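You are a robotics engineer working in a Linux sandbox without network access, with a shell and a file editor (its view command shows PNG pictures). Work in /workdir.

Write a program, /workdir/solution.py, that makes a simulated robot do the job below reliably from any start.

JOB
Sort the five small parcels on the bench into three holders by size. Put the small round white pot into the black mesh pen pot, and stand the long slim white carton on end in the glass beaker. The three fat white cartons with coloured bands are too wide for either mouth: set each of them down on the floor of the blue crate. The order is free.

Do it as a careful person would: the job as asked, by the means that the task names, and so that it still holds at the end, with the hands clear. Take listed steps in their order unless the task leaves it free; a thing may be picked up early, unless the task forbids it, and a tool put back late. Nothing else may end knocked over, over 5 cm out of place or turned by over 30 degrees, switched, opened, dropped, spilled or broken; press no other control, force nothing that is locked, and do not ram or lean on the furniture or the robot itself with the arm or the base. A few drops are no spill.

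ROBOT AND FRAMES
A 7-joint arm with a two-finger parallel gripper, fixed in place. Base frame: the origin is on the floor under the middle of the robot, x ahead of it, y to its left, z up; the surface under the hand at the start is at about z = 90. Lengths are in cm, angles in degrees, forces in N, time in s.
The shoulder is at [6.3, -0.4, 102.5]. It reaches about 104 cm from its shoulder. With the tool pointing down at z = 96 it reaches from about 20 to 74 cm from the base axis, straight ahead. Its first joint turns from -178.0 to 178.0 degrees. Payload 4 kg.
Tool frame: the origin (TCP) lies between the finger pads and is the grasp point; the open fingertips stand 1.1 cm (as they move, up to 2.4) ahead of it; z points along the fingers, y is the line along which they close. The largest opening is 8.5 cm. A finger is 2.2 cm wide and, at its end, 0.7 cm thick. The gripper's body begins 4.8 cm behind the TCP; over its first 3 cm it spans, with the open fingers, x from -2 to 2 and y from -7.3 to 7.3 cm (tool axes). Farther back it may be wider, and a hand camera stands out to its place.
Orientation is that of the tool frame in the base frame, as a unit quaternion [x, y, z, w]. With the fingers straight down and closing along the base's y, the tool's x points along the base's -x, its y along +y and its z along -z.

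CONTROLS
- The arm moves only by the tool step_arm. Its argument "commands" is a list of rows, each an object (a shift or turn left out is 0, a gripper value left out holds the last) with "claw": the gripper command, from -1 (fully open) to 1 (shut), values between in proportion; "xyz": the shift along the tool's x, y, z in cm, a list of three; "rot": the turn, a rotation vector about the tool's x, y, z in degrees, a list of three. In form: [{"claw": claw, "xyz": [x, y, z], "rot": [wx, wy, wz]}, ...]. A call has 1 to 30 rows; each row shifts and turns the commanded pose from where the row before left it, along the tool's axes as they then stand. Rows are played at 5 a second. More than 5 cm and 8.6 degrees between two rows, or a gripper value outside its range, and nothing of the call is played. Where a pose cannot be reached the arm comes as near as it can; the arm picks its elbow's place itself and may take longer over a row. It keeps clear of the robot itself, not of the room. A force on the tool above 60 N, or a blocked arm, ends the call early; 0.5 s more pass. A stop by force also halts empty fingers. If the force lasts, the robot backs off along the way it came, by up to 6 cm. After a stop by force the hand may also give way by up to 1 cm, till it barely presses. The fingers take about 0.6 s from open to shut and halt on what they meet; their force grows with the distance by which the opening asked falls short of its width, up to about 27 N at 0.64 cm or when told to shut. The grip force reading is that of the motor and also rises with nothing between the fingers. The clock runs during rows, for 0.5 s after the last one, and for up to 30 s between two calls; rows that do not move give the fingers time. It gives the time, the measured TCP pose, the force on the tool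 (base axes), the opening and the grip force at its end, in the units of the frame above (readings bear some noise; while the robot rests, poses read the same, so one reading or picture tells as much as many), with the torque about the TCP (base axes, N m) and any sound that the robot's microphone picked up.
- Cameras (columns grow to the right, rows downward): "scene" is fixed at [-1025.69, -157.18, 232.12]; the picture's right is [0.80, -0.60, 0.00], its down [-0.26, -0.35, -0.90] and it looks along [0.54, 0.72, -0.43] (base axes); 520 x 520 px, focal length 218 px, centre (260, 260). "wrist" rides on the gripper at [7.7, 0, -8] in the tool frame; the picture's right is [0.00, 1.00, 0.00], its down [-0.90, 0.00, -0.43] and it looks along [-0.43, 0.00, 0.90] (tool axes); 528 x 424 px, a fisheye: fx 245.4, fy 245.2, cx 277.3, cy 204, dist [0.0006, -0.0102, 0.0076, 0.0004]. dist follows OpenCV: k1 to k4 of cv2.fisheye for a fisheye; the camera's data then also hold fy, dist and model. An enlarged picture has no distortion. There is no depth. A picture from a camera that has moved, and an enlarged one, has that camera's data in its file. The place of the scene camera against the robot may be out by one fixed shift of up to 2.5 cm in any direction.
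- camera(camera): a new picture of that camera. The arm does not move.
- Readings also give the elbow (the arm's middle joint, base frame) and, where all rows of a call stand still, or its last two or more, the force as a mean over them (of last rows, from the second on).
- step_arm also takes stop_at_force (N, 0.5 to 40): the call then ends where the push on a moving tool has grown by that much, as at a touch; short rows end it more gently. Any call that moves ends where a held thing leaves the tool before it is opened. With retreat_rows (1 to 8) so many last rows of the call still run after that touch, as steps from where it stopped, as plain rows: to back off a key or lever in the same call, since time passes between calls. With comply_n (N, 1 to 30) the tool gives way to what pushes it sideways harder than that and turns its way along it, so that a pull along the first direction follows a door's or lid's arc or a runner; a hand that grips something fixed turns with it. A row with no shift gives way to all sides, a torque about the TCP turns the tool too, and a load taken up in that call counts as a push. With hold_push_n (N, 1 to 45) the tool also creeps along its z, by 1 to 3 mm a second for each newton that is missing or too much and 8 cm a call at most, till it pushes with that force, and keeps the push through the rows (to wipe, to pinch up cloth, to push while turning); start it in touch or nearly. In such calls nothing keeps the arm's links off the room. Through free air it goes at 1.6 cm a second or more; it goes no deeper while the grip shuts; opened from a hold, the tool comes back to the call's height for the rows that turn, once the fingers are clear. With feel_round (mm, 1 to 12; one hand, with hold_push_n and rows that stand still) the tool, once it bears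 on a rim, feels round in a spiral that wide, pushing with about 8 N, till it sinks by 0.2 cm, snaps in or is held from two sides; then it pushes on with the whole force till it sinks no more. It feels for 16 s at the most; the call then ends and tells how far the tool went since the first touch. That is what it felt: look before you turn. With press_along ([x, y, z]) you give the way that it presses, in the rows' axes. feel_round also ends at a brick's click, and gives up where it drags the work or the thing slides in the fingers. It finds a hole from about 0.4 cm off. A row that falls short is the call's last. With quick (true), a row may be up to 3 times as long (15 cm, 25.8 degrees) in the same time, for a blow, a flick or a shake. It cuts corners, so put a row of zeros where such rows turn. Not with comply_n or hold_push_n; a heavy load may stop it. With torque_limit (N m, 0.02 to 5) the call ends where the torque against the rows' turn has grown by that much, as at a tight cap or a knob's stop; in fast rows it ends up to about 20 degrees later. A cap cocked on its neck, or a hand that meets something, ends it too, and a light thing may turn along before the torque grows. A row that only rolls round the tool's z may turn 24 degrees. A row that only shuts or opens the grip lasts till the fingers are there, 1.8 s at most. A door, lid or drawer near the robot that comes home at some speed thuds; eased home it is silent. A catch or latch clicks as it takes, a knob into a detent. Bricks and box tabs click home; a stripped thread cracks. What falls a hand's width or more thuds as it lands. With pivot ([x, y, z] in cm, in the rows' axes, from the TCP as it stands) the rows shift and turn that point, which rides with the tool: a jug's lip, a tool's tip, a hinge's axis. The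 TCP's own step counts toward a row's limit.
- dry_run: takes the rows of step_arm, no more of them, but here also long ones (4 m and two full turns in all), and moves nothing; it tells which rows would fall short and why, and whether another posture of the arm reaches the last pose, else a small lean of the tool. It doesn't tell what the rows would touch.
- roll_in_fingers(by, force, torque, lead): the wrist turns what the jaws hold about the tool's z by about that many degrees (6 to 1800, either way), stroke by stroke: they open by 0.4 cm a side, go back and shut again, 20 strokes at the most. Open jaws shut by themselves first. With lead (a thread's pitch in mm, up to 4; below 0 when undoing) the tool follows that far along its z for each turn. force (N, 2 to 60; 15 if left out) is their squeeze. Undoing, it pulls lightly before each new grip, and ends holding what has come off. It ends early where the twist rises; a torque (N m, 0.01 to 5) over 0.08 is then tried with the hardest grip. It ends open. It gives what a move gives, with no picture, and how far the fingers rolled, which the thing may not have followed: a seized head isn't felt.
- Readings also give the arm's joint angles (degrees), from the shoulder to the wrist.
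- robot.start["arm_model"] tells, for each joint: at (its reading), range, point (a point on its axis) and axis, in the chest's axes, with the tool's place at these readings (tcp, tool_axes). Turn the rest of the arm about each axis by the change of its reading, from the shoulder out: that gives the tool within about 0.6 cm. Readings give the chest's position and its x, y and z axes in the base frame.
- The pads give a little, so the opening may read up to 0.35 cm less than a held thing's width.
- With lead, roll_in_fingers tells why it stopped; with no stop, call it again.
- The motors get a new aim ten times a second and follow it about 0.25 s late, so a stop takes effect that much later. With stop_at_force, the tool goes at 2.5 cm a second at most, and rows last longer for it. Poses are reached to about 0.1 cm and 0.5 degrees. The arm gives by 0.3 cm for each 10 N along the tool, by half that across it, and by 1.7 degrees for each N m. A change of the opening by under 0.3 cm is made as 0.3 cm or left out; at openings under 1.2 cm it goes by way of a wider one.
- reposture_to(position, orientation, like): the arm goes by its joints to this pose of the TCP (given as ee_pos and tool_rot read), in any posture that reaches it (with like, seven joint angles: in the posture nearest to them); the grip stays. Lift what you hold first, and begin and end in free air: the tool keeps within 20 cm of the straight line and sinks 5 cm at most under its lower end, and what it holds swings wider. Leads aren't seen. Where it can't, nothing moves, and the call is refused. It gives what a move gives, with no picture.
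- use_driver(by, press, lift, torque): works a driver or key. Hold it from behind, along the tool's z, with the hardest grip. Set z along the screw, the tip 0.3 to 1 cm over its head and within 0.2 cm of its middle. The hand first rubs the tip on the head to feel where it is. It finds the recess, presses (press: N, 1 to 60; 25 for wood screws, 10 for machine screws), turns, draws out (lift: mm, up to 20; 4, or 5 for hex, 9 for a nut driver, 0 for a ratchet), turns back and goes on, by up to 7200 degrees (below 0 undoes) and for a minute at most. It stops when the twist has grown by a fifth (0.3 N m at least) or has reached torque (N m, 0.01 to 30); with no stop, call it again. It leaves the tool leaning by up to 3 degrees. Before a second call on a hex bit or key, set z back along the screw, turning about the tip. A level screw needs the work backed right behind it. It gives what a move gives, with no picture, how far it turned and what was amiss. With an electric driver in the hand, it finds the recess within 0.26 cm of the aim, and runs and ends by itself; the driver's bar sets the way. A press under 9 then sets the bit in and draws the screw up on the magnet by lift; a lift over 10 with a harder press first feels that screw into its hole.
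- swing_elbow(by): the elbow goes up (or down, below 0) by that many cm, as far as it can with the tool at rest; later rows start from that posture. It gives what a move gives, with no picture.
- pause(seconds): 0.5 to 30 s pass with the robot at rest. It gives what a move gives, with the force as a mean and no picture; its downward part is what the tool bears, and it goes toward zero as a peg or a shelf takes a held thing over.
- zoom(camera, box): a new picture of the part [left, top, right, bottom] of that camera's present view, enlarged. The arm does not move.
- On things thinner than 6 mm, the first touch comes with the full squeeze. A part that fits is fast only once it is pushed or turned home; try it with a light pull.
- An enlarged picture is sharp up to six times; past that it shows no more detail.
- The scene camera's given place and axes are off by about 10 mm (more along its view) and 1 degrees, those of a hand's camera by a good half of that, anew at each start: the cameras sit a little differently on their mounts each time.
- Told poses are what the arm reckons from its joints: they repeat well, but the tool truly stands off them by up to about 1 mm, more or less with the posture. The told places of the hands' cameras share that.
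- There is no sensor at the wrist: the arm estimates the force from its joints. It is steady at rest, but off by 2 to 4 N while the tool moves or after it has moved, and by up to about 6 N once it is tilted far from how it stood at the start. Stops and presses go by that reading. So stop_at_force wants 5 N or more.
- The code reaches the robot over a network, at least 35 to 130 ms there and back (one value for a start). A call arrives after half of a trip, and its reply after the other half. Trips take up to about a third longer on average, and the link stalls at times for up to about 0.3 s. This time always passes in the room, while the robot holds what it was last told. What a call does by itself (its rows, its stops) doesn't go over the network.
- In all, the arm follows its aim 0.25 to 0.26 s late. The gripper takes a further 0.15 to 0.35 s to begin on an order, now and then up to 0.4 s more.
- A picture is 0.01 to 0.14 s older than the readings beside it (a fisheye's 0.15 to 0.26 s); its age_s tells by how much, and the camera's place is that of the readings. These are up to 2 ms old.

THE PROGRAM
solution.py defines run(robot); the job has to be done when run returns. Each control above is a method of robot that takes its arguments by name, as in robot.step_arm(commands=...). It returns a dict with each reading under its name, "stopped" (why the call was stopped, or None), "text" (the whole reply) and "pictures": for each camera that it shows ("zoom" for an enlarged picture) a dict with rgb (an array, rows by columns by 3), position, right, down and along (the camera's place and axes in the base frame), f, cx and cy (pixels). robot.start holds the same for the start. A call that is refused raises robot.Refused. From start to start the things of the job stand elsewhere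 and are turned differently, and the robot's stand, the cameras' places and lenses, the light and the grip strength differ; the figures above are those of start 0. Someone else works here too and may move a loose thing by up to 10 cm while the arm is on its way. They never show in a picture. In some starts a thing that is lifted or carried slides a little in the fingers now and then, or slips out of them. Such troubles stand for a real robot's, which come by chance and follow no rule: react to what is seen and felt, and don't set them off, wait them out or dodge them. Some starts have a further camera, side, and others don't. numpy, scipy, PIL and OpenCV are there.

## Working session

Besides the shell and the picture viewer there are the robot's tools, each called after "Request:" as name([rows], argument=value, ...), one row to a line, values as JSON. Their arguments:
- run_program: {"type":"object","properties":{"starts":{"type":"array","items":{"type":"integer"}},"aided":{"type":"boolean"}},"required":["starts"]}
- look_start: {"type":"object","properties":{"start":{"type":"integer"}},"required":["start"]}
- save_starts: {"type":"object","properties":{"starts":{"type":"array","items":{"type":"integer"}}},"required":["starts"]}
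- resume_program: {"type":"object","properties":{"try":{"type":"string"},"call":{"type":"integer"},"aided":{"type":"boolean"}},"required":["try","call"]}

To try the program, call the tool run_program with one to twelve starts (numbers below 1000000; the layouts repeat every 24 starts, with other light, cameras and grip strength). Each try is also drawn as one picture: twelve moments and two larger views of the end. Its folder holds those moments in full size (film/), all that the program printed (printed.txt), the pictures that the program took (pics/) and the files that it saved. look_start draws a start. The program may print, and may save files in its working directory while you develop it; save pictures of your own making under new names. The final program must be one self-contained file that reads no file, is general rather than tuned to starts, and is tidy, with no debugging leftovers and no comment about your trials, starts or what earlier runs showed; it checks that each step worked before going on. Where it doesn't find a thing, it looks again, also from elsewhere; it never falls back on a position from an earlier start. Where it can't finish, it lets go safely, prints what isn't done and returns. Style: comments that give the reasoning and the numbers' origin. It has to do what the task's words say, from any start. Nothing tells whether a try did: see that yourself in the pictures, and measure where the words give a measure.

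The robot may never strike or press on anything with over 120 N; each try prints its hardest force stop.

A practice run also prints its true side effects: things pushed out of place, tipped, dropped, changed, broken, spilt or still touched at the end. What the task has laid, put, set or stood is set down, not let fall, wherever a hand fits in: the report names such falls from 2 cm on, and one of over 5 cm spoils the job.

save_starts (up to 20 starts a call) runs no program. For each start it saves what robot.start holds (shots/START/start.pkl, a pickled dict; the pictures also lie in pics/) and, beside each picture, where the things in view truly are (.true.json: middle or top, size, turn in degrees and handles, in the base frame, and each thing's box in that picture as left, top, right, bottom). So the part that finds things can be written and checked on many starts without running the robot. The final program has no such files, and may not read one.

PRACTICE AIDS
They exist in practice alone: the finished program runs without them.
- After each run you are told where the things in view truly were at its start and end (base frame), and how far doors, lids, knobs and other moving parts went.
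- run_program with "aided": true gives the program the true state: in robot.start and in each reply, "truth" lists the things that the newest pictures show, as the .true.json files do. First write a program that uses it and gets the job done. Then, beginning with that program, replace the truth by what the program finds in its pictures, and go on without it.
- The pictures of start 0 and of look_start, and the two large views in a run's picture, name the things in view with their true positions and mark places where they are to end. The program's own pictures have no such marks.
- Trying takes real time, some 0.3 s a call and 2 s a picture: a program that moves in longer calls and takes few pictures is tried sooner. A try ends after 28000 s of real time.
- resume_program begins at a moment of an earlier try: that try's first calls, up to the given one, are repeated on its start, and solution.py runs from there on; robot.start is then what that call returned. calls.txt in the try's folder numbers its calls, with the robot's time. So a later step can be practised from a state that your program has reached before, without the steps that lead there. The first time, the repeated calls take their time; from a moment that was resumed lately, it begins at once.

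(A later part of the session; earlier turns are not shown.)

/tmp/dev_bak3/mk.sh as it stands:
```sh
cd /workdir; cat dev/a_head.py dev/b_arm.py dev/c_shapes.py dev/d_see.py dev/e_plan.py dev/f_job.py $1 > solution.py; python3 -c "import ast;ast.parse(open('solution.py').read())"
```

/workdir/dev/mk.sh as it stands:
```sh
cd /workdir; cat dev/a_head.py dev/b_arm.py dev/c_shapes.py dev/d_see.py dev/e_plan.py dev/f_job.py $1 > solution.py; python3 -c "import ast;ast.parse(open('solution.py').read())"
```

```bash
cd /workdir && cat dev/e_plan.py
```

```text
# ---------------------------------------------------------------- planning

SAFE_HEIGHT = BENCH + 12.5   # clear of every loose thing (the beaker is 11 high), wherever it is moved
SNUG = 0.2                   # least room for the fingers: sight and arm are each good to about 0.1
RELEASE = 0.35               # inside a cup the jaws open only this much wider than their load
GREATEST_FALL = 4.5          # in a cup too narrow for the hand; a fall over 5 would spoil the job


class Room:
    """What the hand, its load and the forearm have to keep clear of."""

    def __init__(self, linkage, things, landmarks):
        self.linkage, self.things, self.landmarks = linkage, list(things), landmarks
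        self.hull = cv2.convexHull(np.array(landmarks, np.float32)) if landmarks else None
        # Posts and a board begin just behind the instrument's back, a bottle 20 to the left of the crate.
        self.back = min([t.place[0] + 19 for t in self.things if t.shape is INSTRUMENT], default=np.inf)
        self.left = min([t.place[1] + 35 for t in self.things if t.shape is CRATE], default=np.inf)

    def without(self, name):
        return Room(self.linkage, [t for t in self.things if t.name != name], self.landmarks)

    def inland(self, place):
        """How far a place lies within the part that is known to be bench; negative outside."""
        return cv2.pointPolygonTest(self.hull, (float(place[0]), float(place[1])), True)

    def hazard(self, place):
        """How much harm a load would do that fell from a place: off the bench, onto a cup or onto a parcel."""
        tumble = 0.4 * max(place[2] - BENCH, 10)     # how far it may go astray: 6 to 7 from the safe height
        harm = tumble / 3 + 4 * np.clip(1 - self.inland(place) / tumble, 0, 2)
        for thing in self.things:
            if thing.shape not in (CRATE, INSTRUMENT):
                near = np.clip((tumble + 4.5 - np.linalg.norm((thing.place - place)[:2])) / 5, 0, 1)
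                harm += near * (4 if thing.shape.see_through else 2)
        return harm

    def balls(self, pose, width, load):
        centres, radii = hand_balls(round(width, 1))
        if load:
            centres, radii = np.vstack([centres, load.skin]), np.append(radii, np.zeros(len(load.skin)))
        return carry(pose, centres), radii

    def lowest(self, pose, width, load=None):
        centres, radii = self.balls(pose, width, load)
        return (centres[:, 2] - radii).min()

    def clearance(self, pose, width, load=None):
        """The least gap, counted up to 3; negative if something is touched or the pose is out of reach."""
        q = self.linkage.solve(pose)
        if q is None:
            return -1.0
        centres, radii = self.balls(pose, width, load)
        elbow, shoulder = self.linkage.elbow(q), self.linkage.shoulder
        # The arm halts when the hand comes within about 7 of the axis of its own upper arm or column.
        own = min((off_line(centres, shoulder, end) - radii).min() for end in (elbow, shoulder - 30 * UP)) - 8
        # The forearm is 4.5 thick, and the arm may hold its elbow a little aside.
        forearm = np.linspace(pose[1] - self.linkage.hand * pose[0][:, 2], elbow, 6)
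        centres, radii = np.vstack([centres, forearm]), np.append(radii, np.linspace(6, 9, 6))
        gap = min(3.0, own, (centres[:, 2] - radii)[radii > 0].min() - BENCH,
                  ([self.back, self.left] - centres[:, :2] - radii[:, None]).min())
        for thing in self.things:
            near = np.linalg.norm(centres - thing.place, axis=1) - radii < np.linalg.norm(thing.shape.half) + 3
            if near.any():
                # The instrument's outline is only known to some millimetres.
                gap = min(gap, (thing.distance(centres[near]) - radii[near]).min() - 0.7 * (thing.shape is INSTRUMENT))
        return gap

    def descent(self, pose, width, load, over):
        """The way straight down to a pose, as (pose to start from, least gap); None if it is barred.

        It starts at the safe height, or, at the end of the reach, at least with everything above over.
        """
        if self.linkage.posture(pose) is None:
            return None
        lowest = self.lowest(pose, width, load)
        for height in np.linspace(max(SAFE_HEIGHT, over), over, 4):
            hover = lifted(pose, height - lowest)
            if self.linkage.posture(hover) is not None:
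                gap = 3.0
                for rise in np.linspace(0, height - lowest, 8):
                    gap = min(gap, self.clearance(lifted(pose, rise), width, load))
                    if gap < 0.5 * SNUG:
                        return None
                return hover, gap
        return None

    def levelled(self, poses, bow, width, load):
        """A path with the same ends and turning that runs level, bowed to one side; None if the arm cannot follow it."""
        linkage, share = self.linkage, np.linspace(0, 1, len(poses))
        first, last = poses[0][1], poses[-1][1]
        places = np.linspace(first, last, len(poses)) + np.outer(np.sin(np.pi * share), bow * unit(np.cross(UP, last - first)))
        poses = [(R, place) for (R, _), place in zip(poses, places)]
        lowest = np.array([self.lowest(pose, width, load) for pose in poses])
        poses = list(map(lifted, poses, np.linspace(lowest[0], lowest[-1], len(poses)) - lowest))
        postures = [linkage.posture(pose) for pose in poses[1:-1]]
        if any(q is None for q in postures):
            return None
        return poses if np.abs(np.diff([linkage.solve(poses[0]), *postures, linkage.solve(poses[-1])], axis=0)).max() < 12 else None

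    def route(self, start, goal, width, load):
        """Legs (lists of poses) from one posture to another: direct, or up and round."""
        linkage = self.linkage
        ends = [linkage.pose(q) for q in (start, goal)]
        gap = min([1.6] + [self.clearance(pose, width, load) for pose in ends]) - 0.1

        def detours(q, pose):
            raised = [linkage.posture(lifted(pose, height)) for height in (3, 7, 14)]
            tucked = np.array([q[0], -10, 75, q[3] / 2, 85, q[5]])     # hand high and near the base
            return [q] + [r for r in raised if r is not None] + [q + s * (tucked - q) for s in (0.15, 0.3, 0.6, 1)]

        def priced(poses):
            # Ways below the safe height count for more, since things may have been moved.
            sag = np.array([max(0, SAFE_HEIGHT - 0.5 - self.lowest(pose, width, load)) for pose in poses[1:]])
            steps = np.array([rows_needed(p, q) for p, q in zip(poses, poses[1:])])
            harm = np.array([self.hazard(carry(pose, load.place)) if load else 1 for pose in poses[1:]])
            return (steps * (3 * sag + harm)).sum() + 3, poses

        def leg(a, b, bows=()):
            """The cheapest free way between two postures: straight by the joints, or level with one of some bows."""
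            ways = [[linkage.pose(q) for q in np.linspace(a, b, int(np.abs(b - a).max() / 2.5) + 2)]]
            ways += filter(None, [self.levelled(ways[0], bow, width, load) for bow in bows])
            for cost, poses in sorted(map(priced, ways), key=lambda way: way[0]):
                if all(self.clearance(pose, width, load) >= gap for pose in poses):
                    return cost, poses
            return np.inf, None

        def stub(a, b):
            return (0.0, []) if a is b else leg(a, b)

        outs = [(q, *stub(start, q)) for q in detours(start, ends[0])]
        ins = [(q, *stub(q, goal)) for q in detours(goal, ends[1])]
        best_cost, best = np.inf, None
        for (a, cost_a, out), (b, cost_b, into) in sorted(itertools.product(outs, ins), key=lambda p: p[0][1] + p[1][1]):
            if cost_a + cost_b + (2 if load else 1) * rows_needed(linkage.pose(a), linkage.pose(b)) + 3 < best_cost:
                cost, middle = leg(a, b, (0, -5, 5, -10, 10, -15, 15) if load else ())
                if cost_a + cost + cost_b < best_cost:
                    best_cost, best = cost_a + cost + cost_b, [poses for poses in (out, middle, into) if poses]
        return best


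class Grip:
    """A way to hold a thing, laid out for the thing as it is to stand when it is set down.

    stance turns the thing's own axes to that standing frame. There the jaws close along y, the
    tool leans toward +x, and the middle of the fingertips lies ahead of the thing's axis and
    depth under its top.
    """

    def __init__(self, thing, stance, lean, roll, ahead, depth, cost=0.0):
        half = thing.shape.extent(stance)
        by_cap = thing.shape is POT and stance[2, 2] > 0.5 and depth < CAP_HEIGHT
        self.stance, self.cost = stance, cost
        self.width = 2 * (POT.steps[1][0] if by_cap else half[1])
        R = aim(lean, 0, roll)
        tcp = np.array([ahead, 0, half[2] - depth]) - fingertip(self.width) * R[:, 2]
        self.load = thing.at(inverse((stance.T @ R, stance.T @ tcp)))      # the thing in the tool frame
        self.form = lean, roll, round(ahead, 1), depth, round(self.width, 1), round(half[2], 1)

    def tool(self, thing):
        return compose(thing.pose, inverse(self.load.pose))


def level_grips(thing):
    """Grips from above on a thing that keeps its present side up. Leaning extends the reach."""
    # Up to 3.6 the fingers are thin enough to pass between neighbours.
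    depth = min(3.6, 1.3 * thing.shape.extent(thing.stance)[2])
    for yaw, lean, shift in itertools.product(range(0, 360, 90), (0, 12, 24, 36), (0, -1.5, 1.5)):
        stance = turn(yaw * UP) @ thing.stance
        half = thing.shape.extent(stance)
        if 2 * half[1] < WIDEST - 0.4 and abs(shift) < half[0] - 1.5:
            sink = depth - 0.8 * np.sin(np.radians(lean))
            ahead = shift + 0.5 * sink * np.tan(np.radians(lean))
            yield Grip(thing, stance, lean, 0, ahead, sink, lean / 24 + abs(shift) + 4 * (half[1] > 3.5))


def righting_grips(thing):
    """Grips that give a tipped thing a quarter turn toward upright: the tool leans one way, then the other."""
    turns = [np.eye(3)] if thing.pose[0][2, 2] > -0.5 else [turn([0, 90, 0]), turn([0, -90, 0])]
    yaws = range(0, 360, 90) if thing.pose[0][2, 2] > -0.5 else (0, 180)
    spins = range(0, 360, 30) if thing.shape.is_round and thing.pose[0][2, 2] < -0.5 else (0,)
    for R, yaw, spin, lean, roll in itertools.product(turns, yaws, spins, (45, 35, 55), (0, 180)):
        stance = turn(yaw * UP) @ R @ turn(spin * UP)
        half = thing.shape.extent(stance)
        # The fingertips reach 3 past both faces of the near corner, which then just clears the finger links.
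        yield Grip(thing, stance, lean, roll, min(0, 3 - half[0]), min(3, half[2]), 2 + abs(lean - 45) / 15)


def slim_grips(thing):
    """Grips on one end of the slim carton, so that little of the hand has to enter the beaker.

    A lying carton is taken with the tool leaning by 90 degrees less the lean over the beaker.
    """
    for end, side, lean, roll in itertools.product((-90, 90), range(0, 360, 90), (0, 12, *range(25, 56, 5)), (0, 180)):
        stance = turn(side * UP) @ turn([end, 0, 0])
        yield Grip(thing, stance, lean, roll, min(lean / 60, 0.5), 1.6, abs(lean - 40) / 15 if lean > 12 else 0)


def pot_grips(thing):
    """Grips on the pot's cap, with the pads' lowest corner (1.1 off their middle) just over its shoulder."""
    for yaw, lean, roll in itertools.product(range(0, 360, 15), range(0, 56, 5), (0, 180)):
        if roll == 0 or thing.pose[0][2, 2] < 0.5:
            depth = CAP_HEIGHT - 0.3 - 1.1 * np.sin(np.radians(lean))
            yield Grip(thing, turn(yaw * UP), lean, roll, min(lean / 60, 0.5), depth, lean / 30)


def final_grips(thing):
    """The grips by which a parcel can go straight to its holder."""
    if thing.shape is FAT:
        return level_grips(thing) if thing.upright else righting_grips(thing) if thing.pose[0][2, 2] > -0.5 else []
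    return slim_grips(thing) if thing.shape is SLIM else pot_grips(thing)


Move = collections.namedtuple("Move", "cost pose hover opening fall", defaults=(0.0,))


def strain(linkage, pose):
    """A small cost for postures far from the arm's easy middle."""
    q = linkage.solve(pose)
    return (q[3] / 90) ** 2 + (q[5] / 170) ** 2 + max(0, 30 - q[2]) / 30


def plan_pick(room, thing, grip):
    """The way down to a grip with the widest opening that the neighbours allow."""
    pose = grip.tool(thing)
    if abs(pose[0][2, 1]) > (0.4 if thing.askew else 0.05) or pose[0][2, 2] > -0.4:      # jaws level, fingers downward
        return None
    moves = []
    for spare in (2.4, 1.7, 1.0):
        opening = min(grip.width + spare, WIDEST)
        way = room.descent(pose, opening, None, thing.top + 1.5)
        if way and way[1] > SNUG - 0.05:
            moves.append(Move(0.6 / min(way[1], 1.0) + strain(room.linkage, pose), pose, way[0], opening))
            if way[1] > 0.7:
                break
    return min(moves, key=lambda move: move.cost, default=None)


def plan_set_down(room, load, grip, spots, yaws, over, stance=None):
    """The best way to stand the load on one of some spots (x, y, height of the floor)."""
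    stance = grip.stance if stance is None else stance
    half = load.shape.extent(stance)
    opening = min(grip.width + 1.4, WIDEST)
    options = []
    for spot, (yaw, cost) in itertools.product(spots, yaws):
        pose = compose((turn(yaw * UP) @ stance, spot + half[2] * UP), inverse(load.pose))
        if room.linkage.posture(pose) is not None:
            options.append((cost + strain(room.linkage, pose), pose))
    best = None
    for cost, pose in sorted(options, key=lambda option: option[0]):
        if best and cost > best.cost:
            break
        # The gaps are judged from 1 cm up, where the floor itself no longer counts.
        way = room.descent(lifted(pose, 1.0), opening, load, over)
        if way and way[1] > 0.6 and room.clearance(pose, opening) > 0.3:
            move = Move(cost + 3 * (1 - min(way[1], 1)) + (way[0][1][2] - pose[1][2] < SAFE_HEIGHT - BENCH - 1), pose, way[0], opening)
            best = min(best or move, move, key=lambda m: m.cost)
    return best


def onto_bench(spots, yaws=range(0, 360, 30), stance=None):
    """A planner that stands a load on the bench, at one of some spots and turns."""
    return functools.partial(plan_set_down, spots=spots, yaws=[(yaw, 0) for yaw in yaws], over=BENCH + 4, stance=stance)


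def plan_crate(room, load, grip, crate):
    """Six spots leave room for the fingers round each carton, however it is turned; the rest are spares."""
    yaw = bearing(crate.pose[0][:, 0])
    yaws = [(yaw + a, 0.7 * (a % 90 > 0)) for a in range(0, 360, 45)]
    floor = HOLDER_FLOOR - CRATE.half[2]
    for xs, ys in (((-5.8, 5.8), (-10.8, 0, 10.8)), ((-6.5, -3, 0, 3, 6.5), np.linspace(-11.5, 11.5, 7))):
        spots = carry(crate.pose, np.array([(x, y, floor) for x in xs for y in ys]))
        move = plan_set_down(room, load, grip, spots, yaws, crate.top + 1.5)
        if move:
            return move
    return None


def plan_cup(room, load, grip, cup):
    """Lower the load as far into a cup as the fingers fit, with room to open them.

    Leaning fingers go deeper if the load is moved away from the side that they come from.
    """
    opening = grip.width + RELEASE
    half = load.shape.extent(grip.stance)
    stand = (BENCH + HOLDER_FLOOR + half[2]) * UP
    centres, radii = hand_balls(round(opening, 1))
    probe = cup.at((np.eye(3), cup.place * UP))
    entries = []
    for tilt, shift in itertools.product((0, -5, 5, -10, 10), np.arange(-0.4, 1.1, 0.2)):
        pose = compose((turn([0, tilt, 0]) @ grip.stance, stand + [shift, 0, 0]), inverse(load.pose))
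        # The load itself should pass the rim with more to spare than the fingers.
        if np.hypot(*carry(pose, load.skin)[:, :2].T).max() > cup.shape.bore - 0.65:
            continue
        falls = np.arange(GREATEST_FALL, 0.05, -0.1)
        hand = carry(pose, centres[centres[:, 2] > -9]) + falls[:, None, None] * UP
        fits = np.cumprod((probe.distance(hand) - radii[centres[:, 2] > -9]).min(1) > SNUG) > 0
        if fits[0]:
            fall = falls[fits][-1]
            entries.append((2 * fall + abs(tilt) / 3 + 0.4 * abs(shift), lifted(pose, fall), fall, tilt))
    # For each tilt only the deepest entry is worth trying from all sides.
    entries = {tilt: (cost, pose, fall) for cost, pose, fall, tilt in sorted(entries, key=lambda e: -e[0])}
    best, others = None, room.without(cup.name)
    for (cost, entry, fall), yaw in itertools.product(entries.values(), range(0, 360, 10)):
        pose = compose((turn(yaw * UP), cup.place * [1, 1, 0]), entry)
        if room.linkage.posture(pose) is not None and (not best or cost + strain(room.linkage, pose) < best.cost):
            way = others.descent(pose, opening, load, cup.top + 1.0)
            if way and way[1] > 0.5:
                move = Move(cost + strain(room.linkage, pose) + 1.5 / min(way[1], 1.5), pose, way[0], opening, fall)
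                best = min(best or move, move, key=lambda m: m.cost)
    return best


Transfer = collections.namedtuple("Transfer", "cost thing grip pick put plan_put")


def plan_transfer(room, thing, grips, plan_put):
    """The cheapest grip that can be both taken and put down, or None."""
    puts, best_cost, best = {}, np.inf, None
    for grip in sorted(grips, key=lambda grip: grip.cost):
        if grip.cost > best_cost or puts.get(grip.form, True) is None:
            continue
        pick = plan_pick(room, thing, grip)
        if pick:
            if grip.form not in puts:
                puts[grip.form] = plan_put(room.without(thing.name), grip.load, grip)
            put = puts[grip.form]
            if put and grip.cost + pick.cost + put.cost < best_cost:
                best_cost = grip.cost + pick.cost + put.cost
                # What stands nearest to its goal goes first, so that less is carried over other things.
                way = np.linalg.norm(carry(put.pose, grip.load.place) - thing.place)
                best = Transfer(best_cost + 0.05 * way, thing, grip, pick, put, plan_put)
    return best


Drag = collections.namedtuple("Drag", "cost thing press hover shift")
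DRAG_OPENING = 1.5      # both fingertips then fit on the pot's cap


def plan_drag(room, thing):
    """Fingertips on its top draw a hemmed-in parcel to where it has more room, but not toward the bench's edge."""
    room, inland = room.without(thing.name), min(0, room.inland(thing.place))
    # Gaps are measured 4 over the bench, and so count up to the 3.5 down to the crate's floor.
    outline = thing.skin * [1, 1, 0] + (BENCH + 4) * UP

    def gap(shift):
        return min([3.4] + [other.distance(outline + shift).min() for other in room.things])

    shifts, now = [], gap(np.zeros(3))
    for distance, side in itertools.product((2, 3.5, 5, 7, 10), range(0, 360, 30)):
        shift = distance * heading(side)
        gaps = [gap(share * shift) for share in np.linspace(0, 1, int(distance) + 1)]
        if min(gaps) > min(now, 0.6) - 0.1 and gaps[-1] > now + 0.5 and room.inland(thing.place + shift) >= inland:
            shifts.append((0.1 * distance - gaps[-1], shift))
    for cost, shift in sorted(shifts, key=lambda option: option[0])[:8]:
        # A carton that is drawn by a point behind its middle does not tip.
        touch = np.append(thing.skin[thing.skin[:, 2] > thing.top - 0.3, :2].mean(0), thing.top)
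        touch -= unit(shift) * (not thing.shape.is_round and not thing.askew)
        ways = []
        for lean, azimuth, roll in itertools.product((0, 15, 30), range(0, 360, 45), (0, 180)):
            R = aim(lean, azimuth, roll)
            press = R, touch + 1.1 * np.sign(lean * R[2, 0]) * R[:, 0] - fingertip(DRAG_OPENING) * R[:, 2]
            ends = [room.descent((R, press[1] + s), DRAG_OPENING, None, thing.top + 1.5) for s in (0, shift)]
            if all(ends) and (least := min(end[1] for end in ends)) > 0.4:
                ways.append(Drag(cost + lean / 30 + 1 / least + strain(room.linkage, press), thing, press, ends[0][0], shift))
        if ways:
            return min(ways, key=lambda way: way.cost)
    return None
```

```bash
cd /workdir && sed -n 1,270p dev/f_job.py
```

```text
# ---------------------------------------------------------------- the job

FAT_NAMES = ["first fat carton", "second fat carton", "third fat carton"]
# In the order in which they are sought: the dark pen pot, found first, cannot be mistaken for the beaker.
SHAPES = {"pen pot": PEN_POT, **dict.fromkeys(FAT_NAMES, FAT), "beaker": BEAKER, "slim carton": SLIM, "pot": POT}
GOALS = {**dict.fromkeys(FAT_NAMES, "crate"), "pot": "pen pot", "slim carton": "beaker"}
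# The other ways in which a parcel can come to rest after a fall, as turns from the usual one.
TIPPED = {FAT: [(180, 0, 0), (90, 0, 0), (0, 90, 0)], SLIM: [(0, 90, 0), (90, 0, 0)], POT: [(180, 0, 0), (90, 0, 0)]}
WORK_AREA = (12, -42), (104, 80)
# Viewpoints (TCP, lean, azimuth) that cover the bench within reach and keep off the instrument's corner of it.
SURVEY = [((33, 0, 127), 22, 0), ((29, 26, 128), 28, 48), ((48, 12, 127), 30, 10),
          ((71, 0, 125), 38, 0), ((54, -14, 121), 25, -15), ((30, -10, 118), 15, -20)]
HIGH = aim(0, 0), np.array([38.0, 6.0, 122.0])      # a pose with nothing near it
GUARD = 10.0     # N; the force reading wanders by up to 6 N while the arm moves
SQUEEZE = 0.55   # asking for this much less than a parcel's width gives 14 to 22 N; cartons crush at about 30
CLEAR = 1.4      # close views of a thing in its true pose fit at least this much better than the least
MOVED = 0.8      # a thing found this far from its place in the map has been moved, not misjudged


class Trouble(Exception):
    """A step did not work. The job takes stock and tries again."""


class Blocked(Trouble):
    """The hand could not go where it was meant to, so the same way should not be tried for ever."""


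class Job:
    def __init__(self, robot):
        self.robot, self.arm = robot, Arm(robot)
        self.linkage = self.arm.linkage
        self.lens = told_lens(robot.start["pictures"]["wrist"], self.arm.pose)
        self.things = {}          # the map: all that stands on the bench or in the crate
        self.missing = {}         # things to be looked for, and where each was last
        self.landmarks = []       # where things stood at first; all between them is bench
        self.set_down = set()     # parcels that the hand last let go of on purpose
        self.in_cups = set()      # parcels seen standing in their cups
        self.transfer = None      # the plan in hand
        self.hold = None          # how its parcel sits in the fingers, while they hold it
        self.blocks = 0           # how often the hand was blocked since the fingers last closed ...
        self.setbacks = collections.Counter()      # ... and in all, for each parcel and kind of grip
        self.tries = collections.Counter()         # how often the hand has set out for each parcel
        self.alarms = collections.Counter()        # how often each thing seemed moved since the hand last went down

    @property
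    def load(self):
        """What the fingers hold, in the tool frame."""
        return self.hold and self.hold.load

    @property
    def room(self):
        return Room(self.linkage, self.things.values(), self.landmarks)

    def others(self, name):
        return [thing for thing in self.things.values() if thing.name != name]

    def carried(self):
        return self.load.at(compose(self.arm.pose, self.load.pose))

    # ------------------------------------------------------------ moving

    def posture(self):
        q = self.linkage.solve(self.arm.pose)
        if q is None:
            return self.arm.joints[[0, 1, 3, 4, 5, 6]]
        q[5] += 360 * round((self.arm.joints[6] - q[5]) / 360)
        return q

    def holds(self, grip):
        """Empty jaws close to the opening asked; on a parcel they halt within 0.15 of its width."""
        return -0.6 * SQUEEZE < self.arm.width - grip.width < 0.6

    def rest(self):
        self.arm.rest()
        if self.load and not self.holds(self.transfer.grip):
            lost, self.hold = self.carried(), None
            self.missing[lost.name] = lost.place
            raise Trouble(f"the {lost.name} slipped out")

    def move(self, path, speed, **options):
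        """Follow a path; False if the arm was stopped, and trouble if that was by losing the load."""
        arrived = self.arm.follow(path, speed, **options)
        if not arrived:
            self.rest()
        return arrived

    def travel(self, pose):
        """Go to a pose in free air."""
        if rows_needed(self.arm.pose, pose) < 0.6:
            legs = [[pose]]
        else:
            legs = self.room.route(self.posture(), self.linkage.solve(pose), self.arm.width, self.load)
        if not legs:
            raise Blocked("there is no free way")
        for leg in legs:
            if not self.move(leg, 4.5):
                raise Blocked("the arm was stopped on its way")

    def lower(self, pose):
        """Go down to a pose, giving up at a touch; returns how far above it the hand ended."""
        self.move([pose], 0.6, stop_at_force=GUARD)
        return self.arm.pose[1][2] - pose[1][2]

    def rise(self):
        """Straight up to the safe height, or as near it as the arm reaches."""
        need = SAFE_HEIGHT - self.room.lowest(self.arm.pose, self.arm.width, self.load)
        for height in np.arange(need, 0.3, -0.5):
            pose = lifted(self.arm.pose, height)
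            if self.linkage.posture(pose) is not None:
                self.move([pose], 1.5)
                return

    def straighten(self):
        """The arm lets its elbow drift aside as it moves. High over the bench it can safely be brought back."""
        if abs(self.arm.joints[2]) > 35:
            with contextlib.suppress(Blocked):
                self.travel(HIGH)
            if np.linalg.norm(self.arm.pose[1] - HIGH[1]) < 5:
                self.arm.reposture(HIGH)

    # ------------------------------------------------------------ looking

    def view(self, picture):
        return View(picture, self.arm.pose, self.arm.width, self.lens, self.load and self.carried())

    def look(self):
        """A view from where the hand is. It also brings the load's pose up to date."""
        self.rest()               # a picture is up to 0.26 s older than the readings
        picture = self.robot.camera(camera="wrist")["pictures"]["wrist"]
        if self.hold:
            self.hold.update(View(picture, self.arm.pose, self.arm.width, self.lens), self.things.values())
        return self.view(picture)

    def look_from(self, pose):
        """A view from a pose or, if the way is barred, from as far as the hand got."""
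        with contextlib.suppress(Blocked):
            self.travel(pose)
        return self.look()

    def look_at(self, spot, offset):
        """A view from as near as the arm gets to some way off a spot, with the hand not hiding the spot."""
        room, width, view = self.room, self.arm.width, self.view(self.robot.start["pictures"]["wrist"])
        spot, azimuth, now = np.append(spot[:2], BENCH), bearing(spot - self.linkage.shoulder), self.posture()
        ring = spot + [heading(a) * 0.9 * np.linalg.norm(offset[:2]) + 4 * UP for a in range(0, 360, 30)]
        options = []
        for back, aside, lean in itertools.product((0, 3, 6, 12, 20), (0, -25, 25, -60, 60, -100, 100), (5, 15, 25, 35, 45)):
            R = aim(lean, azimuth + aside)
            pose = R, spot + offset - back * heading(azimuth) - R @ self.lens[1]
            if (q := self.linkage.posture(pose)) is not None:
                hidden = 1 - view.imagined_at(pose).shows(ring).mean()
                options.append((back / 6 + 6 * hidden + np.abs(q - now).max() / 100 + abs(lean - 25) / 40, pose))
        for _, pose in sorted(options, key=lambda option: option[0]):
            if room.clearance(pose, width, self.load) > 1.5 and room.lowest(pose, width, self.load) > SAFE_HEIGHT + 3:
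                return self.look_from(pose)
        return self.look()

    def survey(self, attempt=0):
        """Views of the whole bench; each further attempt looks from somewhat different places."""
        shift, roll = [((0, 0, 0), 0), ((-3, -4, -2), 25), ((-4, 2, 1), -25)][attempt]
        return [self.look_from((aim(lean, azimuth, roll), np.add(place, shift))) for place, lean, azimuth in SURVEY]

    def first_survey(self):
        """Look over the whole bench, and find the camera's true place from those views."""
        told, views = self.lens, [self.look()]
        # This view is rolled against the others, or a shift of the camera would look like one of the bench.
        pose = aim(0, 0, 90 if self.arm.joints[6] < 0 else -90), HIGH[1]
        self.arm.reposture(pose)
        views.append(self.look_from(pose))
        for attempt in range(3):
            views += self.survey(attempt)
            self.lens, support = calibrate(views, told)
            self.chart(views)
            if support > 60 and len(self.things) == len(SHAPES) + 2:
                break
        if not self.things:
            raise Trouble("nothing was found on the bench")
        self.landmarks = [point[:2] for thing in self.things.values() for point in thing.skin[::5]]

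    def chart(self, views):
        """Check the whole map against a survey, and add to it what is missing."""
        self.track(views, list(self.things))
        for name, find in (("instrument", find_instrument), ("crate", find_crate)):
            if name not in self.things:
                thing = find(views)
                if thing.fit > LEAST_FIT[thing.shape]:
                    self.things[name] = thing
                    self.missing.pop(name, None)
        for name in SHAPES:
            if name not in self.things and name not in self.in_cups and not (self.load and self.load.name == name):
                self.seek(name, views, *WORK_AREA)

    def best_pose(self, name, views, low, high):
        """The pose between two corners that suits a thing best, or None. Once the work has begun, parcels may lie any way."""
        shape, others = SHAPES[name], self.others(name)
        kinds = [resting(name, shape, tilt) for tilt in [(0, 0, 0)] + (TIPPED.get(shape, []) if self.landmarks else [])]
        # The arm's own round, pale foot can pass for the pot.
        found = [thing for thing in search(kinds, views, others, low, high)
                 if np.linalg.norm((thing.place - self.linkage.shoulder)[:2]) > 15][:1]
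        if self.landmarks and shape.band and not (found and found[0].fit > CLEAR * LEAST_FIT[shape]):
            found += search_askew([resting(name, shape), resting(name, shape, (90, 0, 0))], views, others, low, high)[:1]
        best = max(found, key=lambda thing: thing.fit, default=None)
        return the_right_way_up(best, views, others) if best and self.landmarks and shape is FAT else best

    def seek(self, name, views, low, high, margin=1.0):
        """Put a thing on the map if it is found between two corners."""
        found = self.best_pose(name, views, low, high)
        if found and found.fit >= margin * LEAST_FIT[found.shape]:
            self.things[name] = found
            self.missing.pop(name, None)

    def track(self, views, names):
        """Bring things up to date that the views show. Those that are gone become missing."""
        for name in names:
            old, others = self.things[name], self.others(name)
            # The crate's rim has two edges 0.7 apart, which one view could take for each other.
            new = refine(old, views, others, *((0.15, 1) if old.shape is CRATE and len(views) == 1 else ()))
            if new.seen < 0.4:
                continue
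            # In a single flat view, a small error in height looks like a large one in distance.
            sight = unit(views[0].eye - old.place) if len(views) == 1 else UP
            new = new.at((new.pose[0], new.place - ((new.place - old.place) @ sight) * sight * [1, 1, 0]))
            if new.fit < 0.75 * old.fit and name in SHAPES:
                # A thing that was moved can still lie on some of its old edges. One view cannot tell which side is up.
                window = old.place - 14, old.place + 14
                rivals = ([self.best_pose(name, views, *window)] if len(views) > 1 else
                          search([old.at((old.pose[0], old.place * UP))], views, others, *window))
                if rival := next((r for r in rivals if r and r.fit > new.fit + 0.1 and r.seen > 0.4), None):
                    new = rival if len(views) > 1 or rival.shape.see_through and sight[2] > 0.75 else None
            if new and new.fit > 0.75 * LEAST_FIT[new.shape]:
                self.things[name] = new
            elif name != "instrument":
                self.missing[name] = self.things.pop(name).place

    def check_round(self, spot):
        """Look at the things round a spot; it is trouble if any has left its place.

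        A thing that has had to be found anew twice in one step is only hard to see from here, and is taken on trust.
        """
        near = {name: thing for name, thing in self.things.items() if name != "instrument" and self.alarms[name] < 2
                and thing.distance(np.append(spot[:2], BENCH + 0.3)) < 13}
        self.track([self.look()], near)
        for name, thing in near.items():
            if name in self.missing or np.linalg.norm(self.things[name].place - thing.place) > MOVED:
                self.alarms[name] += 1
                raise Trouble(f"the {name} is not where it was")

    def search_round(self, name, place):
        """Look round a place from three sides, so that side faces show too; from six, if that leaves doubt."""
        views, azimuth = [], bearing(place - self.linkage.shoulder)
        for sides, margin in (((60, 180, -60), CLEAR), ((-120, 0, 120), 1.0)):
            if name in self.missing:
                views += [self.look_at(place, 11 * heading(azimuth + side) + 33 * UP) for side in sides]
                self.track(views, [n for n, t in self.things.items() if np.linalg.norm((t.place - place)[:2]) < 25])
                for lost, last in list(self.missing.items()):
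                    if lost in SHAPES and np.linalg.norm((last - place)[:2]) < 15:
                        self.seek(lost, views, place - 22, place + 22, margin)
            if name in self.missing and GOALS.get(name, "crate") != "crate" and not self.load and margin == CLEAR:
                self.check_cup(name)

    def find_missing(self):
        """Look for each missing thing round its last place, then over the whole bench."""
        if not self.load:
            self.arm.open_to(WIDEST)
        for name, place in list(self.missing.items()):
            if name in SHAPES:
                self.search_round(name, place)
        for attempt in range(3):
            if self.missing:
```

```bash
cd /workdir && sed -n 271,520p dev/f_job.py
```

```text
                self.chart(self.survey(attempt))
        for name in list(self.missing):
            print(f"The {name} cannot be found.")
            del self.missing[name]

    def check_cup(self, name):
        """Look into a parcel's cup from above, and note the parcel as sorted if it stands there."""
        if GOALS[name] not in self.things:
            return
        self.arm.open_to(WIDEST)
        views = [self.look_at(self.things[GOALS[name]].place, 27 * UP)]
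        self.track(views, [GOALS[name]])
        if GOALS[name] in self.things:
            stand = resting(name, SHAPES[name], (90, 0, 0) if name == "slim carton" else (0, 0, 0), BENCH + HOLDER_FLOOR)
            stand = stand.at((stand.pose[0], stand.place + self.things[GOALS[name]].place * [1, 1, 0]))
            found = refine(stand, views, reach=1.5, swing=46)
            if found.fit > 0.36 and (shade(found, views) or 0) > 0.5:
                self.in_cups.add(name)
                self.missing.pop(name, None)

    # ------------------------------------------------------------ deciding

    def in_crate(self, thing):
        return "crate" in self.things and inside(thing, self.things["crate"])

    def is_done(self, name):
        if GOALS[name] != "crate":
            return name in self.in_cups
        # A carton that slipped and fell into the crate has not been set down there, and is taken again.
        thing = self.things.get(name)
        return bool(name in self.set_down and thing and thing.upright and not thing.askew and self.in_crate(thing))

    def into_holder(self, room, load, grip):
        holder = self.things.get(GOALS[load.name])
        return holder and (plan_crate if holder.shape is CRATE else plan_cup)(room, load, grip, holder)

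    def free_spots(self, name, near):
        """A few places on the bench with room round them, within easy reach and not far from a point."""
        room = self.room
        grid = np.array([(x, y, BENCH) for x in range(20, 90, 3) for y in range(-30, 60, 3) if room.inland((x, y)) > 5])
        gaps = np.min([block_distance(np.abs((grid - t.place) @ t.pose[0]) - t.shape.half) for t in self.others(name)], 0)
        reach = np.linalg.norm((grid - self.linkage.shoulder)[:, :2], axis=1)
        costs = np.maximum(0, 13 - gaps) + 0.2 * np.abs(reach - 50) + 0.1 * np.linalg.norm(grid - near, axis=1)
        spots = []
        for spot in grid[np.argsort(costs)]:
            if len(spots) < 4 and all(np.linalg.norm(spot - other) > 8 for other in spots):
                spots.append(spot)
        return spots

    def plan(self, room, thing, grips, plan_put):
        """As plan_transfer, but grips that were blocked before count as dearer."""
        grips = list(grips)
        for grip in grips:
            grip.cost += 3 * self.setbacks[thing.name, grip.form]
        return plan_transfer(room, thing, grips, plan_put)

    def plan_progress(self, thing):
        """A transfer into the holder, or else one that turns a tipped parcel toward upright on the bench."""
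        room = Room(self.linkage, self.others(thing.name) + [thing], self.landmarks)
        transfer = self.plan(room, thing, final_grips(thing), self.into_holder)
        if transfer or thing.upright or thing.shape is SLIM:
            return transfer
        return self.plan(room, thing, righting_grips(thing), onto_bench(self.free_spots(thing.name, thing.place)))

    def plan_shift(self, thing):
        """A transfer to a place on the bench from which the parcel can be taken as it has to be."""
        for spot, yaw in itertools.product(self.free_spots(thing.name, thing.place), range(0, 360, 45)):
            transfer = self.plan(self.room, thing, level_grips(thing), onto_bench([spot], [yaw]))
            if transfer and self.plan_progress(thing.at(compose(transfer.put.pose, transfer.grip.load.pose))):
                return transfer
        return None

    def plan_drag(self, thing):
        return plan_drag(self.room, thing) if self.setbacks[thing.name, Drag] < 4 else None

    def choose(self):
        """The easiest transfer or drag among those left.

        What has fallen onto something or into the crate goes first, before it is hemmed in; then
        the fat cartons, since that clears the bench.
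        """
        left = [self.things[name] for name, holder in GOALS.items()
                if name in self.things and holder in self.things and not self.is_done(name) and self.tries[name] < 15]
        planners = self.plan_progress, self.plan_shift, self.plan_drag
        by_shape = [[thing for thing in left if thing.shape is shape] for shape in (FAT, POT, SLIM)]
        for groups in ([[thing for thing in left if thing.askew or self.in_crate(thing)]], by_shape):
            for planner, group in itertools.product(planners, groups):
                if plans := [plan for plan in map(planner, group) if plan]:
                    return min(plans, key=lambda plan: plan.cost)
        return None

    # ------------------------------------------------------------ handling

    def fetch(self, transfer):
        """Take a parcel up, looking at it again from the safe height and from just above it."""
        self.transfer = transfer
        name, grip, pick = transfer.thing.name, transfer.grip, transfer.pick
        self.arm.open_to(pick.opening)
        self.travel(pick.hover)
        for last in (False, True):
            self.check_round(self.things[name].place)
            pick = plan_pick(self.room, self.things[name], grip)
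            if not pick:
                raise Blocked(f"there is no room for the fingers at the {name}")
            if abs(pick.opening - self.arm.width) > 0.3:
                self.arm.open_to(pick.opening)
            above = lifted(pick.pose, self.things[name].top + 1.5 - self.room.lowest(pick.pose, pick.opening))
            if self.lower(above) > 0.5 or last and self.lower(pick.pose) > 0.4:
                self.missing[name] = self.things.pop(name).place
                raise Blocked(f"the fingers met something at the {name}")
        self.alarms.clear()
        self.arm.open_to(grip.width - SQUEEZE)
        view, taken = self.look(), self.things.pop(name)
        self.set_down.discard(name)
        if not self.holds(grip):
            self.arm.open_to(pick.opening)
            self.missing[name] = taken.place
            raise Trouble(f"the fingers missed the {name}")
        self.hold, self.blocks = Hold(grip.load, view, self.things.values()), 0

    def drag(self, plan):
        """Draw a parcel along by its top. At 5 N it follows the pads, and is far from being crushed."""
        name, R = plan.thing.name, plan.press[0]
        self.setbacks[name, Drag] += 1
        self.arm.open_to(DRAG_OPENING)
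        self.travel(plan.hover)
        self.check_round(plan.thing.place)
        self.missing[name] = self.things.pop(name).place      # until it is seen again
        if self.lower(lifted(plan.press, 0.2)) > 0.5:
            raise Blocked(f"the fingers met something at the {name}")
        for shift in (0, plan.shift):
            self.arm.follow([(R, self.arm.pose[1] + shift)], 0.4, hold_push_n=5, press_along=(-UP @ R).tolist())

    def put_aside(self):
        """Give up the plan for the load and choose a free spot on the bench for it instead.

        A load whose seat in the fingers is not known is best set down the way up that it was taken.
        """
        spots, grip = self.free_spots(self.load.name, self.arm.pose[1]), self.transfer.grip
        stances = [grip.stance, self.transfer.thing.stance]
        for stance in stances if self.hold.known else stances[::-1]:
            onto = onto_bench(spots, stance=stance)
            if put := onto(self.room, self.load, grip):
                self.transfer = self.transfer._replace(plan_put=onto)
                return put
        raise Blocked(f"there is no way to put the {self.load.name} down")

    def plan_put(self):
        """How to put the load down as it now sits in the fingers."""
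        as_planned = self.hold.known and self.blocks < 2
        return as_planned and self.transfer.plan_put(self.room, self.load, self.transfer.grip) or self.put_aside()

    def beside(self, hover, cup, view):
        """A pose near the hover over a cup, and on the way to it, from which the load does not hide the cup."""
        room, options = self.room, [(0.0, hover)]
        for distance, side in itertools.product((0, 4, 7), range(0, 360, 45)):
            pose = hover[0], hover[1] + distance * heading(side)
            if self.linkage.posture(pose) is not None and room.clearance(pose, self.arm.width, self.load) > 1.5:
                detour = distance + np.linalg.norm(pose[1] - self.arm.pose[1]) - np.linalg.norm(hover[1] - self.arm.pose[1])
                shown = visible_edges(cup, view.imagined_at(pose))[2].sum()
                options.append((shown - 0.01 * (distance + detour), pose))
        return max(options, key=lambda option: option[0])[1]

    def deliver(self):
        """Carry the load to its place, look again at both, set it down, and see that it stands there."""
        name = self.load.name
        view = self.look()
        put = self.plan_put()
        self.travel(self.beside(put.hover, self.things[GOALS[name]], view) if put.fall else put.hover)
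        for _ in range(3):
            self.check_round(carry(put.pose, self.load.place))
            put = self.plan_put()
            arrived = rows_needed(self.arm.pose, put.hover) < 0.4
            self.travel(put.hover)
            if arrived:
                break
        self.alarms.clear()
        # A load that slides on the way down meets its floor early, which is as good.
        if self.lower(put.pose) > (0.5 if put.fall else 1.5 if self.hold.known else np.inf):
            raise Blocked(f"the {name} met something on its way down")
        placed, known = Thing(name, self.load.shape, compose(put.pose, self.load.pose), fit=0.8), self.hold.known
        self.hold = None
        self.missing[name] = placed.place      # until it is seen in its place
        self.arm.open_to(put.opening)
        self.set_down.add(name)
        self.rise()
        if put.fall:
            self.check_cup(name)
        elif known:
            views = [self.look()]
            self.things[name] = placed
            del self.missing[name]
            self.track(views, [name])
            if name in self.things and placed.shape is FAT and ink(self.things[name].pose, views, self.others(name)) < -0.06:
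                self.missing[name] = self.things.pop(name).place

    def work(self):
        checked = False
        for _ in range(100):      # an untroubled job takes 13 rounds
            try:
                self.rise()
                if not self.landmarks:
                    self.first_survey()
                elif self.missing:
                    self.find_missing()
                elif self.hold:
                    self.deliver()
                elif plan := self.choose():
                    checked = False
                    self.tries[plan.thing.name] += 1
                    self.straighten()
                    (self.drag if isinstance(plan, Drag) else self.fetch)(plan)
                elif checked:
                    return
                else:
                    # A last look over everything also leaves the hand high and clear.
                    self.arm.open_to(WIDEST)
                    self.chart(self.survey())
                    checked = True
            except (Trouble, self.robot.Refused) as trouble:
                print(f"Trying again: {trouble}.")
                if isinstance(trouble, Blocked) and self.transfer:
                    self.setbacks[self.transfer.thing.name, self.transfer.grip.form] += 1
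                    self.blocks += 1

    def let_go(self):
        """Leave the hand empty and clear: a load goes down by touch, on a free spot if there is a way to one."""
        failures = Trouble, self.robot.Refused
        if self.hold:
            with contextlib.suppress(*failures):
                self.travel(self.put_aside().hover)
        if self.hold:
            with contextlib.suppress(*failures):
                self.lower(lifted(self.arm.pose, BENCH - self.carried().bottom))
            self.hold = None
            self.arm.open_to(self.arm.width + 1.4)
        with contextlib.suppress(*failures):
            self.rise()


def run(robot):
    job = Job(robot)
    try:
        job.work()
    finally:
        job.let_go()
        left = [name for name in GOALS if not job.is_done(name)]
        print("Not done: " + ", ".join(left) if left else "All five parcels are sorted.")
```

```bash
cd /workdir && export OMP_NUM_THREADS=1 OPENBLAS_NUM_THREADS=1 && rm -rf /tmp/dev_bak4 && cp -r dev /tmp/dev_bak4 && sh dev/mk.sh dev/z_log.py && cat dev/tr.sh && cat dev/t_seek.py
```

```text
for d in "$@"; do echo "== $d"; grep -E "CHOOSE|SABOT|Trying|STATE|ASIDE|gone|The |known False" runs/$d/trace.txt | sed -E -e 's/ fat carton//g; s/Trying again: (the )?/!/; s/CHOOSE/C/; s/, /,/g; s/(\.[0-9])[0-9]{3,}/\1/g; s/\.0([],])/\1/g; s/^ +//; s/,?\(.tube.,\[[-0-9.,]*,95.4\],[0-9]*\)//' | cut -c1-130 | awk '!(seen[substr($0,1,22)]++>3 && /^(load|!there)/)' | tr '\n' '|' | sed 's/|C /\nC /g'; echo; done
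# regression: re-find parcels after falls, and look for absent ones
exec(open('/workdir/dev/t_job.py').read())
import re,time
TN={'tube cap box':'slim carton','weighing pot':'pot'}
part=int(sys.argv[1]); n=bad=0
for d in sorted(glob.glob('/workdir/runs/01[5-9]_start*'))[part::2]:
    r=d.split('/')[-1]; lines=open(d+'/trace.txt').read().split('\n'); looks=[]; prev=False; groups=[]
    for l in lines:
        m=re.match(r'  look (\d+)',l)
        if m:
            if not prev: looks=[]
            looks.append(int(m.group(1))); prev=True
        elif not l.startswith('   load') and not l.startswith('      '):
            if prev and len(looks) in(3,6) and looks[0]>8 and looks[0]<110: groups.append(looks)
            prev=False
    if not groups: continue
    j,L=job_at(r,8); done=set()
    for g in groups:
        l=L[g[-1]]
        if l['load']: continue
        j.things={k:Thing(k,ALL[k],p,.8,1) for k,p in L[min(g[-1]+1,len(L)-1)]['things'].items()}; V=[view(L[i]) for i in g]
        spot=np.mean([v.eye for v in V],0)*[1,1,0]+[2,0,90]; win=WORK_AREA if len(g)==6 else (spot-22,spot+22)
        for tn,name in TN.items():
            t=l['truth'][tn]; c=np.array(t['centre']); cup=j.things.get(GOALS[name])
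            gone=c[2]<80 or cup and np.linalg.norm((cup.place-c)[:2])<3 or (c[:2]<win[0][:2]).any() or (c[:2]>win[1][:2]).any()
            if not gone and name in l['things']: continue
            key=(name,len(g),gone or tuple(c))
            if key in done: continue
            done.add(key); t0=time.time(); b=j.best_pose(name,V,*map(np.array,win)); n+=1
            if gone and b or not gone and (not b or np.linalg.norm(b.place-c)>.6): bad+=1; print(r,g[0],len(g),name,'absent' if gone else (c,t['tilt']),b and (b.place,round(b.fit,2),round(b.seen,1)),'%.0fs'%(time.time()-t0),flush=True)
print(n,bad)
```

Request:
run_program(starts=[76,79,75,56,57,58], aided=true)

```text
start 76: the program ran to its end; ended at 671 s after 401 calls; force stops 0; side effects: none; picture: runs/019_start76/film.png
truly, at the start (base frame, cm): weighing pot middle [65.0, -8.2, 92.6], turned -178.0 degrees; pen pot middle [85.1, 5.2, 94.9], turned 53.0 degrees; tube cap box middle [25.0, -23.8, 92.0], turned -16.0 degrees; beaker middle [81.7, -7.6, 95.5], turned -106.0 degrees; sealing ring box middle [54.1, 9.4, 94.2], turned 122.0 degrees; incoming sample crate top [38.0, 38.7, 90.5], turned 0.0 degrees; lens tissue box middle [24.0, 8.7, 94.2], turned 118.0 degrees; syringe filter box middle [43.0, -6.8, 94.2], turned 51.0 degrees
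truly, at the end (base frame, cm): weighing pot middle [84.9, 5.2, 93.0], turned 115.0 degrees; pen pot middle [85.1, 5.2, 94.9], turned 53.0 degrees; tube cap box middle [82.2, -7.7, 95.4], turned 84.0 degrees; beaker middle [81.7, -7.6, 95.5], turned -106.0 degrees; sealing ring box middle [32.2, 38.7, 94.7], turned -91.0 degrees; incoming sample crate top [38.0, 38.7, 90.5], turned 0.0 degrees; lens tissue box middle [32.1, 49.5, 94.7], turned -90.0 degrees; syringe filter box middle [44.0, 38.6, 94.7], turned -90.0 degrees
truly, parts that move: third bench unit top drawer slides from 0 (shut) to 380 (open) mm: 0 at the start, 0 to 0 on the way, 0 at the end
All five parcels are sorted.

start 79: the program ran to its end; ended at 458 s after 285 calls; force stops 0; side effects: none; picture: runs/019_start79/film.png
truly, at the start (base frame, cm): weighing pot middle [44.5, -3.3, 92.6], turned 43.0 degrees; pen pot middle [68.3, 9.5, 94.9], turned -49.0 degrees; tube cap box middle [63.8, -8.9, 92.0], turned -33.0 degrees; beaker middle [87.1, -17.6, 95.5], turned -23.0 degrees; sealing ring box middle [41.6, 7.4, 94.2], turned -97.0 degrees; incoming sample crate top [43.8, 35.0, 90.5], turned 0.0 degrees; lens tissue box middle [29.6, 9.8, 94.2], turned 124.0 degrees; syringe filter box middle [28.7, -10.6, 94.2], turned 124.0 degrees
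truly, at the end (base frame, cm): weighing pot middle [63.1, 16.8, 92.4], turned -150.0 degrees; pen pot middle [68.3, 9.5, 94.9], turned -49.0 degrees; tube cap box middle [87.7, -17.6, 95.4], turned 77.0 degrees; beaker middle [87.1, -17.6, 95.5], turned -23.0 degrees; sealing ring box middle [37.8, 24.4, 94.7], turned 180.0 degrees; incoming sample crate top [43.8, 35.0, 90.5], turned 0.0 degrees; lens tissue box middle [38.3, 46.0, 94.7], turned -90.0 degrees; syringe filter box middle [49.6, 23.9, 94.7], turned -90.0 degrees
Not done: pot

start 75: the program ran to its end; ended at 787 s after 467 calls; force stops 0; side effects: none; picture: runs/019_start75/film.png
truly, at the start (base frame, cm): weighing pot middle [49.1, 9.3, 92.6], turned -84.0 degrees; pen pot middle [61.6, 26.9, 94.9], turned 27.0 degrees; tube cap box middle [34.8, -15.6, 92.0], turned -65.0 degrees; beaker middle [63.2, 7.8, 95.5], turned 30.0 degrees; sealing ring box middle [44.3, 20.9, 94.2], turned -65.0 degrees; incoming sample crate top [40.4, 45.0, 90.5], turned 0.0 degrees; lens tissue box middle [33.5, 16.0, 94.2], turned 72.0 degrees; syringe filter box middle [46.9, -1.0, 94.2], turned 25.0 degrees
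truly, at the end (base frame, cm): weighing pot middle [61.7, 26.7, 93.0], turned 26.0 degrees; pen pot middle [61.6, 26.9, 94.9], turned 27.0 degrees; tube cap box middle [63.8, 7.8, 95.4], turned -71.0 degrees; beaker middle [63.2, 7.8, 95.5], turned 30.0 degrees; sealing ring box middle [34.5, 56.0, 94.7], turned 0.0 degrees; incoming sample crate top [40.4, 45.0, 90.5], turned 0.0 degrees; lens tissue box middle [46.3, 45.2, 94.7], turned 90.0 degrees; syringe filter box middle [34.7, 34.4, 94.7], turned 90.0 degrees
truly, parts that move: third bench unit top drawer slides from 0 (shut) to 380 (open) mm: 0 at the start, 0 to 0 on the way, 0 at the end
All five parcels are sorted.

start 56: the program ran to its end; ended at 298 s after 179 calls; force stops 0; side effects: none; picture: runs/019_start56/film.png
truly, at the start (base frame, cm): weighing pot middle [51.0, -7.6, 92.6], turned -165.0 degrees; pen pot middle [90.7, -16.5, 94.9], turned -145.0 degrees; tube cap box middle [45.8, -20.7, 92.0], turned -135.0 degrees; beaker middle [64.3, -10.3, 95.5], turned 105.0 degrees; sealing ring box middle [51.8, 9.4, 94.2], turned -52.0 degrees; incoming sample crate top [43.0, 34.2, 90.5], turned 0.0 degrees; lens tissue box middle [28.4, 9.0, 94.2], turned -22.0 degrees; syringe filter box middle [35.1, -17.2, 94.2], turned 106.0 degrees; incoming sample crate middle [43.0, 34.2, 93.5], turned -90.0 degrees
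truly, at the end (base frame, cm): weighing pot middle [91.1, -16.5, 93.0], turned -73.0 degrees; pen pot middle [90.7, -16.5, 94.9], turned -145.0 degrees; tube cap box middle [64.3, -10.3, 95.4], turned -2.0 degrees; beaker middle [64.3, -10.3, 95.5], turned 105.0 degrees; sealing ring box middle [48.4, 23.4, 94.7], turned 1.0 degrees; incoming sample crate top [43.0, 34.2, 90.5], turned 0.0 degrees; lens tissue box middle [37.2, 45.0, 94.7], turned 90.0 degrees; syringe filter box middle [37.3, 23.3, 94.7], turned -180.0 degrees
All five parcels are sorted.

start 57: the program ran to its end; ended at 608 s after 383 calls; force stops 0; side effects: none; picture: runs/019_start57/film.png
truly, at the start (base frame, cm): weighing pot middle [58.4, 8.2, 92.6], turned -117.0 degrees; pen pot middle [60.4, -5.6, 94.9], turned 124.0 degrees; tube cap box middle [48.2, -12.6, 92.0], turned 178.0 degrees; beaker middle [89.0, 7.0, 95.5], turned 82.0 degrees; sealing ring box middle [59.1, 20.2, 94.2], turned 105.0 degrees; incoming sample crate top [46.0, 45.0, 90.5], turned 0.0 degrees; lens tissue box middle [29.2, 17.7, 94.2], turned 137.0 degrees; syringe filter box middle [46.6, 12.6, 94.2], turned -98.0 degrees; incoming sample crate middle [46.0, 45.0, 93.5], turned -90.0 degrees
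truly, at the end (base frame, cm): weighing pot middle [61.2, -6.0, 93.0], turned -144.0 degrees; pen pot middle [60.4, -5.7, 94.9], turned 124.0 degrees; tube cap box middle [89.1, 7.1, 95.4], turned -92.0 degrees; beaker middle [89.0, 7.0, 95.5], turned 82.0 degrees; sealing ring box middle [51.8, 34.3, 94.7], turned 0.0 degrees; incoming sample crate top [46.0, 45.0, 90.5], turned 0.0 degrees; lens tissue box middle [40.3, 45.5, 94.7], turned -91.0 degrees; syringe filter box middle [40.1, 34.4, 94.7], turned -91.0 degrees
All five parcels are sorted.

start 58: the program ran to its end; ended at 345 s after 204 calls; force stops 0; side effects: none; picture: runs/019_start58/film.png
truly, at the start (base frame, cm): weighing pot middle [61.0, -8.9, 92.6], turned -63.0 degrees; pen pot middle [82.7, 16.3, 94.9], turned 88.0 degrees; tube cap box middle [61.2, -18.8, 92.0], turned 22.0 degrees; lab stand middle [-1019.6, 19.4, 115.0], turned -16.0 degrees; sealing ring box middle [49.5, 11.0, 94.2], turned 103.0 degrees; incoming sample crate top [43.0, 36.4, 90.5], turned 0.0 degrees; lens tissue box middle [39.1, 11.7, 94.2], turned -12.0 degrees; syringe filter box middle [42.3, -2.4, 94.2], turned 2.0 degrees; incoming sample crate middle [43.0, 36.4, 93.5], turned -90.0 degrees
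truly, at the end (base frame, cm): weighing pot middle [83.4, 16.6, 93.0], turned 152.0 degrees; pen pot middle [82.7, 16.3, 94.9], turned 88.0 degrees; tube cap box middle [77.6, -17.9, 95.4], turned -102.0 degrees; beaker middle [76.9, -17.8, 95.5], turned -52.0 degrees; lab stand middle [-1019.6, 19.4, 115.0], turned -16.0 degrees; sealing ring box middle [37.2, 47.2, 94.7], turned 90.0 degrees; lens tissue box middle [48.8, 25.4, 94.7], turned 0.0 degrees; syringe filter box middle [37.2, 25.6, 94.7], turned 0.0 degrees
All five parcels are sorted.
```

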